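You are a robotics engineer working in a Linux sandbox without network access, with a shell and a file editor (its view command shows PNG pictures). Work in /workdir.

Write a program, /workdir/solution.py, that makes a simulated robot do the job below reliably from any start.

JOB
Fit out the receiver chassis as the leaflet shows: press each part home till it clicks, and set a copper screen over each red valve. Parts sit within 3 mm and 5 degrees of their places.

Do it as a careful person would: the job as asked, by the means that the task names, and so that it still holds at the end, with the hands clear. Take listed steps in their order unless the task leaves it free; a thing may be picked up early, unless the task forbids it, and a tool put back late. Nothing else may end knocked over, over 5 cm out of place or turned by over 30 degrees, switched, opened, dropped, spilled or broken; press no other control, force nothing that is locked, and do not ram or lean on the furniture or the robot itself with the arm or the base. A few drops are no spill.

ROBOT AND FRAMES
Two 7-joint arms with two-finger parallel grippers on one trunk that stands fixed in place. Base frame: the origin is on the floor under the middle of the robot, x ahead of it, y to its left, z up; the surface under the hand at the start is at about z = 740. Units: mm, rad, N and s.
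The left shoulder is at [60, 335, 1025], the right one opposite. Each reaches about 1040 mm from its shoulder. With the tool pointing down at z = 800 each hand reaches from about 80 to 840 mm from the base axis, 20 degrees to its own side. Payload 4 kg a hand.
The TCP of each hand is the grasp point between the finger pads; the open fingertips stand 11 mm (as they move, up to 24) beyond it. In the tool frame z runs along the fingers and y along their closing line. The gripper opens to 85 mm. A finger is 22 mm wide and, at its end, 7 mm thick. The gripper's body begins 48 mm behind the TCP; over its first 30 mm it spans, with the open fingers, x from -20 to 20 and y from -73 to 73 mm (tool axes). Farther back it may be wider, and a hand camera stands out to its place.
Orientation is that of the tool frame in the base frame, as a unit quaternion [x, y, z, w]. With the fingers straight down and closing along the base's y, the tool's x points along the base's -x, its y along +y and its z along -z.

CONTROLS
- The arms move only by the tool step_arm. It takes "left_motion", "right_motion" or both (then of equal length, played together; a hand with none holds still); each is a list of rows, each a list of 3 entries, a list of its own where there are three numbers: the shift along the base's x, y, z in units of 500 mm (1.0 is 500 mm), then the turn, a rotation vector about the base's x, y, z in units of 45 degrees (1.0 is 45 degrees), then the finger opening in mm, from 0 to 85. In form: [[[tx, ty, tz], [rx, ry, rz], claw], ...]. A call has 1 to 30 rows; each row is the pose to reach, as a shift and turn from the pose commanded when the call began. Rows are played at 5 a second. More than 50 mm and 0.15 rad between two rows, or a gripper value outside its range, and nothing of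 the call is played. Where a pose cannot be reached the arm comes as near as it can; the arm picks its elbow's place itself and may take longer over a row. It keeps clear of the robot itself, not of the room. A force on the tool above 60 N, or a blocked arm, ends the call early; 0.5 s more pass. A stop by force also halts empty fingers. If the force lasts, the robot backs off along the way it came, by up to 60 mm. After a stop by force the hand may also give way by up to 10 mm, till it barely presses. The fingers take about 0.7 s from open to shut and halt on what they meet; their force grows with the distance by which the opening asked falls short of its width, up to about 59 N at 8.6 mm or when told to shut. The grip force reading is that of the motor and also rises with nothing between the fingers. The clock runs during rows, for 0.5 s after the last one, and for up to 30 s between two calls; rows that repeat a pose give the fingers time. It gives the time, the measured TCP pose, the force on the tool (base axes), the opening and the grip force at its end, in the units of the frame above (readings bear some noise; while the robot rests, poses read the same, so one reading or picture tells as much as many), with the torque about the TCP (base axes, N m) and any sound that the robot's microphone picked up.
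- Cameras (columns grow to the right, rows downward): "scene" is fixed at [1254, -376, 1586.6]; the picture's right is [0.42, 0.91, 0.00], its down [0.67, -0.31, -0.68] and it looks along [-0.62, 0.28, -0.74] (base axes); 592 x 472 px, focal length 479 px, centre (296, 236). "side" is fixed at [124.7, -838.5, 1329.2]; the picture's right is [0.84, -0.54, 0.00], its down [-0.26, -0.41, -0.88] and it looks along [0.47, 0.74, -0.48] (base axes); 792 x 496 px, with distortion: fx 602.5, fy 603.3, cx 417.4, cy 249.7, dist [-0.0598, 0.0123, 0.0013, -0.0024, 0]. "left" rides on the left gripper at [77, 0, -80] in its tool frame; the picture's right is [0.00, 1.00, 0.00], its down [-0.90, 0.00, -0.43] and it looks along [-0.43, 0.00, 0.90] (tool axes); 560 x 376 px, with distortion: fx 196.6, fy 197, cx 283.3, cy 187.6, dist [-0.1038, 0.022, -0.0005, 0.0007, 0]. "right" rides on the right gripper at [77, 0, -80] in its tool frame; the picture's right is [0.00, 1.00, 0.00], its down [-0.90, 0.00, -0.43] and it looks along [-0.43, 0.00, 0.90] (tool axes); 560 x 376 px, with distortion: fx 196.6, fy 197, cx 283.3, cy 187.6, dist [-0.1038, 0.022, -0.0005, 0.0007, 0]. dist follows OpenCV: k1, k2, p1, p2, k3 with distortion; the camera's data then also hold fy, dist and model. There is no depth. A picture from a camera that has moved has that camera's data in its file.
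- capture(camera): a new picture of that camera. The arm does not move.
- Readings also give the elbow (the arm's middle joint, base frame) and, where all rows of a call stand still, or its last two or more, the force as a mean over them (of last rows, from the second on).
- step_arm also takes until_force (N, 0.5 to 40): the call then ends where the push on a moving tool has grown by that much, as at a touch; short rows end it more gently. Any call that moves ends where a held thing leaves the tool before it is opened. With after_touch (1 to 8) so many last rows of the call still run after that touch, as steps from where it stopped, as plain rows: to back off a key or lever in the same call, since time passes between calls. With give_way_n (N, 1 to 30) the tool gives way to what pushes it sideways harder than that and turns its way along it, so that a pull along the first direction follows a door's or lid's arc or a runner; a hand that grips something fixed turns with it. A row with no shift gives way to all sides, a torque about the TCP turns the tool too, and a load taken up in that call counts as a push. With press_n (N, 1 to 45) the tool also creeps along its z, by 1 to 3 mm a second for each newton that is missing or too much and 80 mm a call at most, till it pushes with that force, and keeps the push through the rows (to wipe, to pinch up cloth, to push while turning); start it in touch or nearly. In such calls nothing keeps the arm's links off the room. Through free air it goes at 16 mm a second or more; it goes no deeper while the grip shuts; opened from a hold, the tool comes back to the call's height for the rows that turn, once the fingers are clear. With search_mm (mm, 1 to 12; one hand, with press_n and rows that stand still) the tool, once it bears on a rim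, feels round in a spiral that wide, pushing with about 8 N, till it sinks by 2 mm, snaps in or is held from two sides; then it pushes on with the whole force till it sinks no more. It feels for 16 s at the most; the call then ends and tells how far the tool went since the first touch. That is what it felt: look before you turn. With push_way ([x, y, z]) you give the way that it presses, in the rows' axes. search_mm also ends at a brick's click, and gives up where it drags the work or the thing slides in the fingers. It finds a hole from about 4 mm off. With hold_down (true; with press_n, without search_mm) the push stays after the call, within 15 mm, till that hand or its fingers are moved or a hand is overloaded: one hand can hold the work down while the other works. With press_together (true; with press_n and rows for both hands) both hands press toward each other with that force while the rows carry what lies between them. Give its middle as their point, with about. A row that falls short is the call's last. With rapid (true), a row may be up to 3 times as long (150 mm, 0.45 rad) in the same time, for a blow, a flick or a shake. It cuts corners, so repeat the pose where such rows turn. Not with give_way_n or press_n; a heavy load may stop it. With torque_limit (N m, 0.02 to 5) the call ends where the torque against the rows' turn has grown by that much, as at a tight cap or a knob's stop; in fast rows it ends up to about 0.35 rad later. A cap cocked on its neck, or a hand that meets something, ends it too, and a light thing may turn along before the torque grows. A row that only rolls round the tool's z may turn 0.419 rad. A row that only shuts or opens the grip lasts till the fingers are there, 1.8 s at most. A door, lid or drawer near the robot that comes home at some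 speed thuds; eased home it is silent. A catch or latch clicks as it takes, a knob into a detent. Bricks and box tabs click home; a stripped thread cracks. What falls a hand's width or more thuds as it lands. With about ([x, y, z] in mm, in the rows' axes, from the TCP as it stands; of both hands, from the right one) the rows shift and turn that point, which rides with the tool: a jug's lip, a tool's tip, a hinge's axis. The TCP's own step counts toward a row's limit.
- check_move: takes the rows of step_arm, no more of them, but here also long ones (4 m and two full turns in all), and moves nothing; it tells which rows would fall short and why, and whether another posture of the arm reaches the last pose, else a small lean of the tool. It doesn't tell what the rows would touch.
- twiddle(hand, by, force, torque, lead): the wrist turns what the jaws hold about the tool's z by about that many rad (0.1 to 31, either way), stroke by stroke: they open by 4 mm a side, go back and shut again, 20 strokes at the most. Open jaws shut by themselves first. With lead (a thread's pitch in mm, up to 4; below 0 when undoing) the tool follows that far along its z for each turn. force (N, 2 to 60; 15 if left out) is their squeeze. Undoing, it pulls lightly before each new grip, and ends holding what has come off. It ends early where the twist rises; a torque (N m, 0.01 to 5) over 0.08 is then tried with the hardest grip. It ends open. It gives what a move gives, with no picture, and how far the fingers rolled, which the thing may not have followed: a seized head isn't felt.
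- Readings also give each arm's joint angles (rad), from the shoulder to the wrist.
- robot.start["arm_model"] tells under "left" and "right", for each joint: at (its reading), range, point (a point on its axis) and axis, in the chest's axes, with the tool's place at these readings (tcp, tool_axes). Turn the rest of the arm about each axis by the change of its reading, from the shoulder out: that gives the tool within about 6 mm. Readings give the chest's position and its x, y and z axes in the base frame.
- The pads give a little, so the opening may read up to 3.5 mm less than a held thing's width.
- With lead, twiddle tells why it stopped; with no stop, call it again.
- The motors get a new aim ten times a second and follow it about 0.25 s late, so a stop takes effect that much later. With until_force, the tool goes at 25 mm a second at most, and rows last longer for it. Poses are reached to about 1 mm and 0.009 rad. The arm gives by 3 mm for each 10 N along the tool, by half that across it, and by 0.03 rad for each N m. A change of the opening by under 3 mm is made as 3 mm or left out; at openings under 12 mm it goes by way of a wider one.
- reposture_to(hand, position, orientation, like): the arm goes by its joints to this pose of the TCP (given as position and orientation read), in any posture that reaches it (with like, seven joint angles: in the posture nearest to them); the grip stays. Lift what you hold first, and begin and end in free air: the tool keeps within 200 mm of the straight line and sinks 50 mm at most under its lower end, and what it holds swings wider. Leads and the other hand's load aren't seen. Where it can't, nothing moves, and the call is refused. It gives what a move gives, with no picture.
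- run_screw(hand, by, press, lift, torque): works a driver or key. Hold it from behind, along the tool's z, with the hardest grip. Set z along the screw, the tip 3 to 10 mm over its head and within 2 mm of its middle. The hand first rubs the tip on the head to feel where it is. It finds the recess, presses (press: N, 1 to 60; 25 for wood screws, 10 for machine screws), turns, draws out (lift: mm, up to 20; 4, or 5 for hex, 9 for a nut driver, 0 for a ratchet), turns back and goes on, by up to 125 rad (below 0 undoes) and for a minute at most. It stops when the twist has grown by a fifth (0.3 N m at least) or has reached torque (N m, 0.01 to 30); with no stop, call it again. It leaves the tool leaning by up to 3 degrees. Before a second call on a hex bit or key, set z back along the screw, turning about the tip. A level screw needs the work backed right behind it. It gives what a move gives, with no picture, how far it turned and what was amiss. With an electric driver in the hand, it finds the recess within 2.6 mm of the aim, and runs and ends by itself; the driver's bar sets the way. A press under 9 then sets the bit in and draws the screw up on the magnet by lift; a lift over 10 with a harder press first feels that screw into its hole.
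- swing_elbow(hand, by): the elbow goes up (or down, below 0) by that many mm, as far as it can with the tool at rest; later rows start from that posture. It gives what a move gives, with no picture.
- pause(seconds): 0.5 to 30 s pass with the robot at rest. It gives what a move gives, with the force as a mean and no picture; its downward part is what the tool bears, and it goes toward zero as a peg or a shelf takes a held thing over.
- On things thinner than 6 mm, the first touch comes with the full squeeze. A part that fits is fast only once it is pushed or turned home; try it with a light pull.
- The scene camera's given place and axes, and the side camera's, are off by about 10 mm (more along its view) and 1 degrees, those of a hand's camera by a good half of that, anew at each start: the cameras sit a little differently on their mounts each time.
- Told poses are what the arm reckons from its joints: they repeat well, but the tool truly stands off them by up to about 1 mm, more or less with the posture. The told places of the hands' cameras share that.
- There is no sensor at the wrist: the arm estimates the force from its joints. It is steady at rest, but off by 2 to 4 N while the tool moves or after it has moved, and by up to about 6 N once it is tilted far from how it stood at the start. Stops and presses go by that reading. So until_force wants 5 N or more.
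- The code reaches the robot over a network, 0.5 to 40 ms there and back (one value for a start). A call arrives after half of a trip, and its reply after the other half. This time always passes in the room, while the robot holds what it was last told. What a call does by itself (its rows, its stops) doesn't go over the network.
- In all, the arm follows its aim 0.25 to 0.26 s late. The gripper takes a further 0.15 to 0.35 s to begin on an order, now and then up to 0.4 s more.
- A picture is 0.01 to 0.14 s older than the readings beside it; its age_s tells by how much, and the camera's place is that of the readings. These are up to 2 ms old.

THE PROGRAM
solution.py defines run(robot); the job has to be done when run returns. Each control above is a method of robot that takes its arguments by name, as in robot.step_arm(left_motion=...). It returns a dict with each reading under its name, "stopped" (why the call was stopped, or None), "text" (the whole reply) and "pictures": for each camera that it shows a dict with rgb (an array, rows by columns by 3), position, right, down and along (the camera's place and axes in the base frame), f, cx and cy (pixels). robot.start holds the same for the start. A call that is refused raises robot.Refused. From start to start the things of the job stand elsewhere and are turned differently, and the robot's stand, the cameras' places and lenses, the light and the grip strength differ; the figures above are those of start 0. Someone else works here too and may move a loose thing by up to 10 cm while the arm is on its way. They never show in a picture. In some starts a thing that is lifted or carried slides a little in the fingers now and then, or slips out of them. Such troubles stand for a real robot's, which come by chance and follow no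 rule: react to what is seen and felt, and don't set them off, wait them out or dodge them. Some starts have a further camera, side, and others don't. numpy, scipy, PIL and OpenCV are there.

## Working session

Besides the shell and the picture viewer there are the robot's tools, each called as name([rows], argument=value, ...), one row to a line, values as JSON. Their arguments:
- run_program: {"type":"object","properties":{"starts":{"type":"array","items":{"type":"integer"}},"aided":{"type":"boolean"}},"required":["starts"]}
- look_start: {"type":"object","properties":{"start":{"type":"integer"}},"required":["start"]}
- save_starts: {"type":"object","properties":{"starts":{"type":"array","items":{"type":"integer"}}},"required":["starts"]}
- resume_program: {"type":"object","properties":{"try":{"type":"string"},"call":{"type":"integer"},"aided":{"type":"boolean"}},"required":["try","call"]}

Start 0 reads:
time_s: 0.0
left_position: [424.8, 175.5, 1093.0]
left_orientation: [0.0, 1.0, -0.001, 0.001]
left_wrist_force: [0.0, 0.0, 0.0]
left_wrist_torque: [0.0, 0.0, 0.0]
left_grip_width: 85.0
left_finger_force: 0.1
left_joint angles: [-0.073, 0.251, -0.62, 1.466, 0.145, 1.47, 2.595]
left_elbow: [161.1, 344.0, 1433.1]
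right_position: [414.6, -198.0, 1088.9]
right_orientation: [0.001, 1.0, 0.0, 0.0]
right_wrist_force: [0.0, 0.0, 0.0]
right_wrist_torque: [0.0, 0.0, 0.0]
right_grip_width: 85.0
right_finger_force: 0.1
right_joint angles: [-0.52, 0.382, -1.255, 1.518, 0.363, 1.503, 2.403]
right_elbow: [185.8, -414.0, 1417.0]
chest position: [0.1, 0.1, 1025.0]
chest axes: [[1.0, -0.0004, 0.0], [0.0004, 1.0, 0.0], [0.0, 0.0, 1.0]]
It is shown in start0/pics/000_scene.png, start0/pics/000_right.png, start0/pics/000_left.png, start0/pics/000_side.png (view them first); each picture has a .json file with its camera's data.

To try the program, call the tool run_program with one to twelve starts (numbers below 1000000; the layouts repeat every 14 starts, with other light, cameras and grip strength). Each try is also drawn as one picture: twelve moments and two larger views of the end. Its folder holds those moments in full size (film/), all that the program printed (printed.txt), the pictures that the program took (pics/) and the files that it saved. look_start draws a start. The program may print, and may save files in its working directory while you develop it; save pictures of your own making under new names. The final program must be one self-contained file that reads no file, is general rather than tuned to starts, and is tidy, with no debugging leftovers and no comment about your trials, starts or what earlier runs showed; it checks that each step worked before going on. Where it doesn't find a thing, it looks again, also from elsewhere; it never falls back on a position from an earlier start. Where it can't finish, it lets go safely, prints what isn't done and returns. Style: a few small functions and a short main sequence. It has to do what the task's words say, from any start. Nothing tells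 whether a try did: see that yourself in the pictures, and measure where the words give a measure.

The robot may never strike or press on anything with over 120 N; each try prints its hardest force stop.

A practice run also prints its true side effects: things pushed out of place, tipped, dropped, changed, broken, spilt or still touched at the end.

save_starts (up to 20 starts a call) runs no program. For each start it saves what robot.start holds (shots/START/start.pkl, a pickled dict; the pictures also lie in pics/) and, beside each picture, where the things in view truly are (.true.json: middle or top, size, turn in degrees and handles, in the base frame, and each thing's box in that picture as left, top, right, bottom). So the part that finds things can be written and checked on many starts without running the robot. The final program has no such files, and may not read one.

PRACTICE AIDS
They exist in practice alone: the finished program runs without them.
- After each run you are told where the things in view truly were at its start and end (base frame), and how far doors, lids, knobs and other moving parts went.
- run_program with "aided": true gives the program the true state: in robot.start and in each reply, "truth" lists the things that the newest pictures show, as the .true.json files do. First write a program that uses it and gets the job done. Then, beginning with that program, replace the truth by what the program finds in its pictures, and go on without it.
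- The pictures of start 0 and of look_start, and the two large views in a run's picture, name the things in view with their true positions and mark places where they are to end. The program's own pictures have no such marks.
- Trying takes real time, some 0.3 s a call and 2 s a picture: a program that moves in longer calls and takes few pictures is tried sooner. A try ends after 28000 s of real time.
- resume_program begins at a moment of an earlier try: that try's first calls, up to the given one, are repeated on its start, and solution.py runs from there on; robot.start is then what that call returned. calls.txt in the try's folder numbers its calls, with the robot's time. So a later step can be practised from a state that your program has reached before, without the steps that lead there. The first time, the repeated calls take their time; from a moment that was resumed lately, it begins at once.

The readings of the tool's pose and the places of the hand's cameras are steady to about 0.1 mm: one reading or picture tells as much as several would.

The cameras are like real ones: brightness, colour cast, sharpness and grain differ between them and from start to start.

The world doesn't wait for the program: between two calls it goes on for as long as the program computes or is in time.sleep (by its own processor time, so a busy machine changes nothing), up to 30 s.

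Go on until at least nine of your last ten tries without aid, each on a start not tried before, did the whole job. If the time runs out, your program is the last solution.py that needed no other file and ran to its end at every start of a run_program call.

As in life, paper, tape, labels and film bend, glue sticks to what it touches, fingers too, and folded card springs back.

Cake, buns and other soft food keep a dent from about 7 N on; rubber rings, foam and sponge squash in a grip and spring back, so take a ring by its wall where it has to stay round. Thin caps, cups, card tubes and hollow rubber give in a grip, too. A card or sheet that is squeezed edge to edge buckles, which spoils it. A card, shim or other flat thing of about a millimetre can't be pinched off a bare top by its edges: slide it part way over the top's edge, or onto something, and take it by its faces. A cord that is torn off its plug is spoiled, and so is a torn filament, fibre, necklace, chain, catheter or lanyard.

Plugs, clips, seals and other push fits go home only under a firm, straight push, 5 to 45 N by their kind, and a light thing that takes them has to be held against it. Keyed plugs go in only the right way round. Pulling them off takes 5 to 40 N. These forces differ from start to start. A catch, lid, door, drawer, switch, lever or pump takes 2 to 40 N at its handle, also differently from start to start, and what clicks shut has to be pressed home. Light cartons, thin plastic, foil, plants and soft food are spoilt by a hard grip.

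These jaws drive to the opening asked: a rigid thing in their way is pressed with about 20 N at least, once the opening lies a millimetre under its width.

```bash
cd /workdir; ls -laR . | head -60; for f in start0/pics/*.json; do echo $f; cat $f; echo; done
```

```text
.:
total 16
drwxr-xr-x  4 agent agent 4096 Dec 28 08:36 .
drwxr-xr-x 22 root  root  4096 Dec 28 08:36 ..
drwxr-xr-x  2 agent agent 4096 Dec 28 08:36 pics
drwxr-xr-x  3 agent agent 4096 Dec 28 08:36 start0

./pics:
total 8
drwxr-xr-x 2 agent agent 4096 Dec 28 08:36 .
drwxr-xr-x 4 agent agent 4096 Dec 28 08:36 ..

./start0:
total 12
drwxr-xr-x 3 agent agent 4096 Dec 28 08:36 .
drwxr-xr-x 4 agent agent 4096 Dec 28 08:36 ..
drwxr-xr-x 2 agent agent 4096 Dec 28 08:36 pics

./start0/pics:
total 1620
drwxr-xr-x 2 agent agent   4096 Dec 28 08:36 .
drwxr-xr-x 3 agent agent   4096 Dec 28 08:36 ..
-rw-r--r-- 1 agent agent    268 Jan  1  1970 000_left.json
-rw-r--r-- 1 agent agent 318476 Jan  1  1970 000_left.png
-rw-r--r-- 1 agent agent    272 Jan  1  1970 000_right.json
-rw-r--r-- 1 agent agent 332278 Jan  1  1970 000_right.png
-rw-r--r-- 1 agent agent    197 Jan  1  1970 000_scene.json
-rw-r--r-- 1 agent agent 429881 Jan  1  1970 000_scene.png
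-rw-r--r-- 1 agent agent    272 Jan  1  1970 000_side.json
-rw-r--r-- 1 agent agent 546781 Jan  1  1970 000_side.png
start0/pics/000_left.json
{"position": [347.8, 175.6, 1173.2], "right": [-0.001, 1.0, -0.0], "down": [0.9024, 0.0009, 0.4311], "along": [0.4311, 0.0005, -0.9024], "f": 196.6, "cx": 283.3, "cy": 187.6, "fy": 197.0, "dist": [-0.1038, 0.022, -0.0005, 0.0007, 0], "model": "radial", "age_s": 0.024}
start0/pics/000_right.json
{"position": [337.2, -197.6, 1169.3], "right": [0.0008, 1.0, 0.0009], "down": [0.9027, -0.0011, 0.4302], "along": [0.4302, 0.0004, -0.9027], "f": 196.6, "cx": 283.3, "cy": 187.6, "fy": 197.0, "dist": [-0.1038, 0.022, -0.0005, 0.0007, 0], "model": "radial", "age_s": 0.049}
start0/pics/000_scene.json
{"position": [1254.0, -376.0, 1586.6], "right": [0.4167, 0.9091, 0.0], "down": [0.6689, -0.3066, -0.6771], "along": [-0.6156, 0.2821, -0.7359], "f": 478.8, "cx": 296.0, "cy": 236.0, "age_s": 0.024}
start0/pics/000_side.json
{"position": [124.7, -838.5, 1329.2], "right": [0.841, -0.541, 0.0], "down": [-0.2613, -0.4062, -0.8756], "along": [0.4737, 0.7364, -0.483], "f": 602.5, "cx": 417.4, "cy": 249.7, "fy": 603.3, "dist": [-0.0598, 0.0123, 0.0013, -0.0024, 0], "model": "radial", "age_s": 0.05}
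```

View /workdir/start0/pics/000_scene.png

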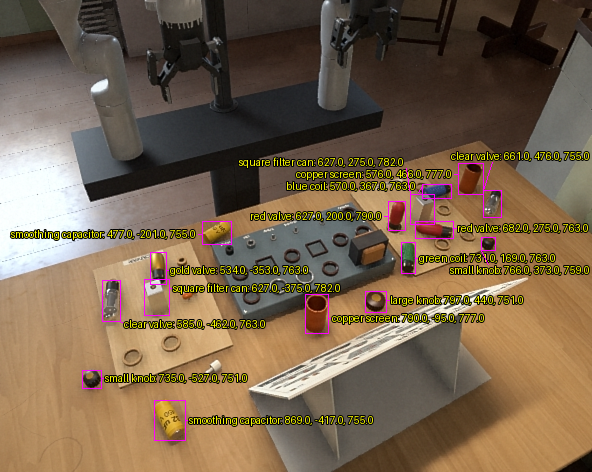

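View /workdir/start0/pics/000_right.png

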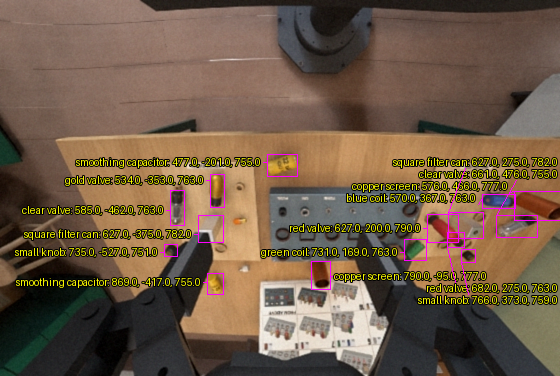

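View /workdir/start0/pics/000_left.png

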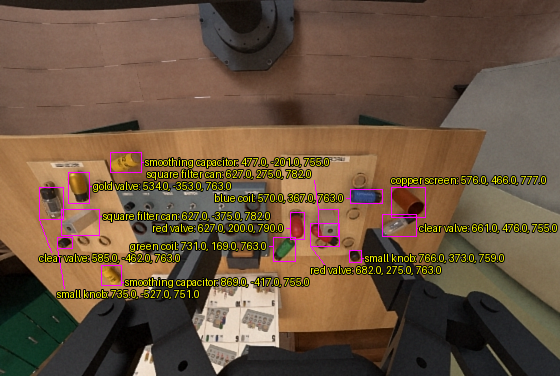

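View /workdir/start0/pics/000_side.png

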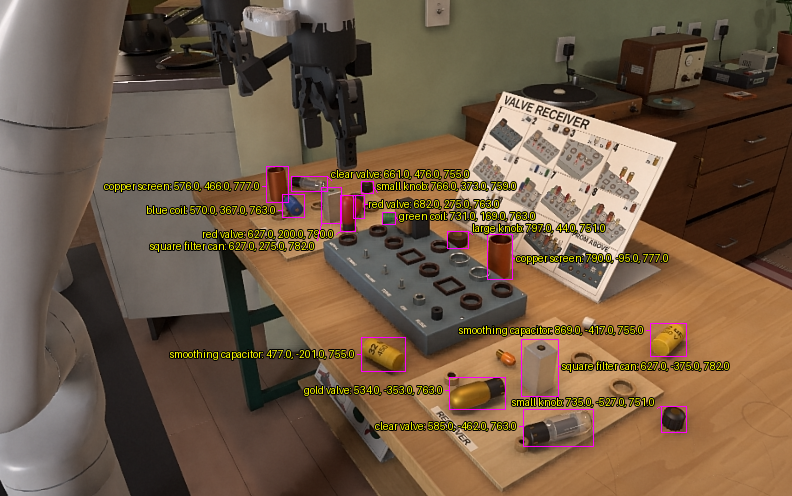

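save_starts(starts=[0,1,2,3,4,5,6,7,8,9,10,11,12,13])

```text
shots/0: start.pkl, pics/000_scene.true.json, pics/000_right.true.json, pics/000_left.true.json, pics/000_side.true.json
shots/1: start.pkl, pics/000_scene.true.json, pics/000_right.true.json, pics/000_left.true.json, pics/000_side.true.json
shots/2: start.pkl, pics/000_scene.true.json, pics/000_right.true.json, pics/000_left.true.json, pics/000_side.true.json
shots/3: start.pkl, pics/000_scene.true.json, pics/000_right.true.json, pics/000_left.true.json, pics/000_side.true.json
shots/4: start.pkl, pics/000_scene.true.json, pics/000_right.true.json, pics/000_left.true.json, pics/000_side.true.json
shots/5: start.pkl, pics/000_scene.true.json, pics/000_right.true.json, pics/000_left.true.json, pics/000_side.true.json
shots/6: start.pkl, pics/000_scene.true.json, pics/000_right.true.json, pics/000_left.true.json, pics/000_side.true.json
shots/7: start.pkl, pics/000_scene.true.json, pics/000_right.true.json, pics/000_left.true.json, pics/000_side.true.json
shots/8: start.pkl, pics/000_scene.true.json, pics/000_right.true.json, pics/000_left.true.json, pics/000_side.true.json
shots/9: start.pkl, pics/000_scene.true.json, pics/000_right.true.json, pics/000_left.true.json, pics/000_side.true.json
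shots/10: start.pkl, pics/000_scene.true.json, pics/000_right.true.json, pics/000_left.true.json, pics/000_side.true.json
shots/11: start.pkl, pics/000_scene.true.json, pics/000_right.true.json, pics/000_left.true.json, pics/000_side.true.json
shots/12: start.pkl, pics/000_scene.true.json, pics/000_right.true.json, pics/000_left.true.json, pics/000_side.true.json
shots/13: start.pkl, pics/000_scene.true.json, pics/000_right.true.json, pics/000_left.true.json, pics/000_side.true.json
```

```bash
cd /workdir; nproc; free -g; python3 -c "import cv2, scipy, numpy, sys; print(cv2.__version__, scipy.__version__, numpy.__version__, sys.version)"; pip list 2>/dev/null; which gcc g++
```

```text
2
               total        used        free      shared  buff/cache   available
Mem:               3           0           3           0           0           3
Swap:              0           0           0
4.12.0 1.16.1 2.3.5 3.13.15 (main, Aug  5 2026, 12:25:43) [GCC 15.3.0]which: no gcc in (/usr/local/sbin:/usr/local/bin:/usr/sbin:/usr/bin:/sbin:/bin)
which: no g++ in (/usr/local/sbin:/usr/local/bin:/usr/sbin:/usr/bin:/sbin:/bin)
```

```bash
cd /workdir; ls -R shots/0; python3 - <<'E'
import pickle, json
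s=pickle.load(open('shots/0/start.pkl','rb'))
for k,v in s.items():
    if k=='pictures':
        for c,p in v.items(): print(c,{a:(b.shape if a=='rgb' else b) for a,b in p.items()})
    else: print(k,repr(v))
print(open('shots/0/pics/000_scene.true.json').read())
E
```

```text
shots/0:
pics
start.pkl

shots/0/pics:
000_left.json
000_left.png
000_left.true.json
000_right.json
000_right.png
000_right.true.json
000_scene.json
000_scene.png
000_scene.true.json
000_side.json
000_side.png
000_side.true.json
stopped None
text 'time_s: 0.0\nleft_position: [424.8, 175.5, 1093.0]\nleft_orientation: [0.0, 1.0, -0.001, 0.001]\nleft_wrist_force: [0.0, 0.0, 0.0]\nleft_wrist_torque: [0.0, 0.0, 0.0]\nleft_grip_width: 85.0\nleft_finger_force: 0.1\nleft_joint angles: [-0.073, 0.251, -0.62, 1.466, 0.145, 1.47, 2.595]\nleft_elbow: [161.1, 344.0, 1433.1]\nright_position: [414.6, -198.0, 1088.9]\nright_orientation: [0.001, 1.0, 0.0, 0.0]\nright_wrist_force: [0.0, 0.0, 0.0]\nright_wrist_torque: [0.0, 0.0, 0.0]\nright_grip_width: 85.0\nright_finger_force: 0.1\nright_joint angles: [-0.52, 0.382, -1.255, 1.518, 0.363, 1.503, 2.403]\nright_elbow: [185.8, -414.0, 1417.0]\nchest position: [0.1, 0.1, 1025.0]\nchest axes: [[1.0, -0.0004, 0.0], [0.0004, 1.0, 0.0], [0.0, 0.0, 1.0]]'
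time_s 0.0
left_position [424.8, 175.5, 1093.0]
left_orientation [0.0, 1.0, -0.001, 0.001]
left_wrist_force [0.0, 0.0, 0.0]
left_wrist_torque [0.0, 0.0, 0.0]
left_grip_width 85.0
left_finger_force 0.1
left_joint angles [-0.073, 0.251, -0.62, 1.466, 0.145, 1.47, 2.595]
left_elbow [161.1, 344.0, 1433.1]
right_position [414.6, -198.0, 1088.9]
right_orientation [0.001, 1.0, 0.0, 0.0]
right_wrist_force [0.0, 0.0, 0.0]
right_wrist_torque [0.0, 0.0, 0.0]
right_grip_width 85.0
right_finger_force 0.1
right_joint angles [-0.52, 0.382, -1.255, 1.518, 0.363, 1.503, 2.403]
right_elbow [185.8, -414.0, 1417.0]
chest position [0.1, 0.1, 1025.0]
chest axes [[1.0, -0.0004, 0.0], [0.0004, 1.0, 0.0], [0.0, 0.0, 1.0]]
scene {'position': array([1254. , -376. , 1586.6]), 'right': array([0.4167, 0.9091, 0.    ]), 'down': array([ 0.6689, -0.3066, -0.6771]), 'along': array([-0.6156,  0.2821, -0.7359]), 'f': 478.8, 'cx': 296.0, 'cy': 236.0, 'age_s': 0.024, 'rgb': (472, 592, 3)}
right {'position': array([ 337.2, -197.6, 1169.3]), 'right': array([8.e-04, 1.e+00, 9.e-04]), 'down': array([ 0.9027, -0.0011,  0.4302]), 'along': array([ 4.302e-01,  4.000e-04, -9.027e-01]), 'f': 196.6, 'cx': 283.3, 'cy': 187.6, 'fy': 197.0, 'dist': array([-0.1038,  0.022 , -0.0005,  0.0007,  0.    ]), 'model': 'radial', 'age_s': 0.049, 'rgb': (376, 560, 3)}
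left {'position': array([ 347.8,  175.6, 1173.2]), 'right': array([-0.001,  1.   , -0.   ]), 'down': array([9.024e-01, 9.000e-04, 4.311e-01]), 'along': array([ 4.311e-01,  5.000e-04, -9.024e-01]), 'f': 196.6, 'cx': 283.3, 'cy': 187.6, 'fy': 197.0, 'dist': array([-0.1038,  0.022 , -0.0005,  0.0007,  0.    ]), 'model': 'radial', 'age_s': 0.024, 'rgb': (376, 560, 3)}
side {'position': array([ 124.7, -838.5, 1329.2]), 'right': array([ 0.841, -0.541,  0.   ]), 'down': array([-0.2613, -0.4062, -0.8756]), 'along': array([ 0.4737,  0.7364, -0.483 ]), 'f': 602.5, 'cx': 417.4, 'cy': 249.7, 'fy': 603.3, 'dist': array([-0.0598,  0.0123,  0.0013, -0.0024,  0.    ]), 'model': 'radial', 'age_s': 0.05, 'rgb': (496, 792, 3)}
arm_model {'left': {'at': [-0.07383, 0.2515, -0.61994, 1.46625, 0.14556, 1.46887, 2.5953], 'range': [[-3.05433, 3.05433], [-2.19911, 2.19911], [-3.05433, 3.05433], [0.03491, 2.53073], [-3.05433, 3.05433], [-2.04204, 2.04204], [-3.05433, 3.05433]], 'point': [[60.0, 330.0, -128.4], [59.6, 335.4, 0.0], [111.4, 345.6, 203.8], [160.4, 344.0, 408.4], [334.5, 230.9, 388.4], [424.4, 176.0, 377.8], [424.5, 175.7, 210.3]], 'axis': [[0.0, 0.0, -1.0], [-0.0738, 0.9973, 0.0], [0.2483, 0.0184, 0.9685], [0.5011, 0.8532, -0.1446], [0.8504, -0.5165, -0.1004], [0.5191, 0.8547, -0.0003], [0.001, -0.001, -1.0]], 'slides': [False, False, False, False, False, False, False], 'tcp': [424.7, 175.6, 68.3], 'tool_axes': [[-1.0, -0.0006, -0.001], [-0.0006, 1.0, -0.001], [0.001, -0.001, -1.0]]}, 'right': {'at': [-0.51941, 0.38223, -1.25419, 1.51861, 0.36338, 1.50255, 2.40279], 'range': [[-3.05433, 3.05433], [-2.19911, 2.19911], [-3.05433, 3.05433], [0.03491, 2.53073], [-3.05433, 3.05433], [-2.04204, 2.04204], [-3.05433, 3.05433]], 'point': [[60.0, -330.0, -128.4], [57.3, -334.7, 0.0], [122.3, -379.1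, 195.2], [186.5, -413.6, 392.7], [336.5, -269.2, 380.8], [414.6, -198.0, 373.7], [414.6, -197.8, 206.2]], 'axis': [[0.0, 0.0, 1.0], [0.4964, 0.8681, 0.0], [-0.3238, 0.1851, -0.9278], [-0.6109, 0.7079, 0.3544], [-0.7384, -0.671, 0.0676], [-0.6726, 0.74, -0.0002], [-0.0005, -0.0002, 1.0]], 'slides': [False, False, False, False, False, False, False], 'tcp': [414.6, -197.8, 64.2], 'tool_axes': [[-1.0, 0.0011, -0.0005], [0.0011, 1.0, 0.0002], [0.0005, 0.0002, -1.0]]}}
{"time_s": 0.0, "things": [{"name": "copper screen", "centre": [576.0, 466.0, 777.0], "size": [42.0, 42.0, 74.0], "yaw": 17.0, "tilt": 0, "foot_top_z": [740.0, 814.0], "box": [458, 163, 483, 194]}, {"name": "copper screen", "centre": [790.0, -95.0, 777.0], "size": [42.0, 42.0, 74.0], "yaw": -154.0, "tilt": 0, "foot_top_z": [740.0, 814.0], "box": [305, 294, 328, 333]}, {"name": "green coil", "centre": [731.0, 169.0, 763.0], "size": [30.0, 30.0, 68.0], "yaw": -134.0, "tilt": 90, "foot_top_z": [748.0, 778.0], "box": [401, 242, 415, 273]}, {"name": "blue coil", "centre": [570.0, 367.0, 763.0], "size": [30.0, 30.0, 68.0], "yaw": 173.0, "tilt": 90, "foot_top_z": [748.0, 778.0], "box": [422, 184, 451, 198]}, {"name": "red valve", "centre": [682.0, 275.0, 763.0], "size": [31.0, 31.0, 84.0], "yaw": -1.0, "tilt": 90, "foot_top_z": [748.0, 779.0], "box": [415, 221, 453, 238]}, {"name": "red valve", "centre": [627.0, 200.0, 790.0], "size": [31.0, 31.0, 84.0], "yaw": -90.0, "tilt": 0, "foot_top_z": [748.0, 832.0], "box": [388, 201, 405, 230]}, {"name": "gold valve", "centre": [534.0, -353.0, 763.0], "size": [31.0, 31.0, 78.0], "yaw": -11.0, "tilt": 90, "foot_top_z": [748.0, 779.0], "box": [150, 252, 166, 284]}, {"name": "clear valve", "centre": [661.0, 476.0, 755.0], "size": [31.0, 31.0, 92.0], "yaw": 126.0, "tilt": 90, "foot_top_z":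 [740.0, 771.0], "box": [483, 190, 501, 217]}, {"name": "clear valve", "centre": [585.0, -462.0, 763.0], "size": [31.0, 31.0, 92.0], "yaw": 108.0, "tilt": 90, "foot_top_z": [748.0, 779.0], "box": [102, 280, 120, 321]}, {"name": "square filter can", "centre": [627.0, 275.0, 782.0], "size": [32.0, 32.0, 68.0], "yaw": -90.0, "tilt": 0, "foot_top_z": [748.0, 816.0], "box": [410, 194, 434, 224]}, {"name": "square filter can", "centre": [627.0, -375.0, 782.0], "size": [32.0, 32.0, 68.0], "yaw": -90.0, "tilt": 0, "foot_top_z": [748.0, 816.0], "box": [144, 279, 169, 315]}, {"name": "smoothing capacitor", "centre": [869.0, -417.0, 755.0], "size": [30.0, 30.0, 62.0], "yaw": 11.0, "tilt": 90, "foot_top_z": [740.0, 770.0], "box": [154, 400, 185, 440]}, {"name": "smoothing capacitor", "centre": [477.0, -201.0, 755.0], "size": [30.0, 30.0, 62.0], "yaw": 108.0, "tilt": 90, "foot_top_z": [740.0, 770.0], "box": [202, 221, 231, 244]}, {"name": "large knob", "centre": [797.0, 44.0, 751.0], "size": [42.0, 42.0, 22.0], "yaw": 148.0, "tilt": 0, "foot_top_z": [740.0, 762.0], "box": [365, 291, 386, 312]}, {"name": "small knob", "centre": [766.0, 373.0, 759.0], "size": [28.0, 28.0, 22.0], "yaw": -175.0, "tilt": 0, "foot_top_z": [748.0, 770.0], "box": [481, 237, 495, 250]}, {"name": "small knob", "centre": [735.0, -527.0, 751.0], "size": [28.0, 28.0, 22.0], "yaw": -36.0, "tilt": 0, "foot_top_z": [740.0, 762.0], "box": [82, 370, 101, 388]}]}
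```

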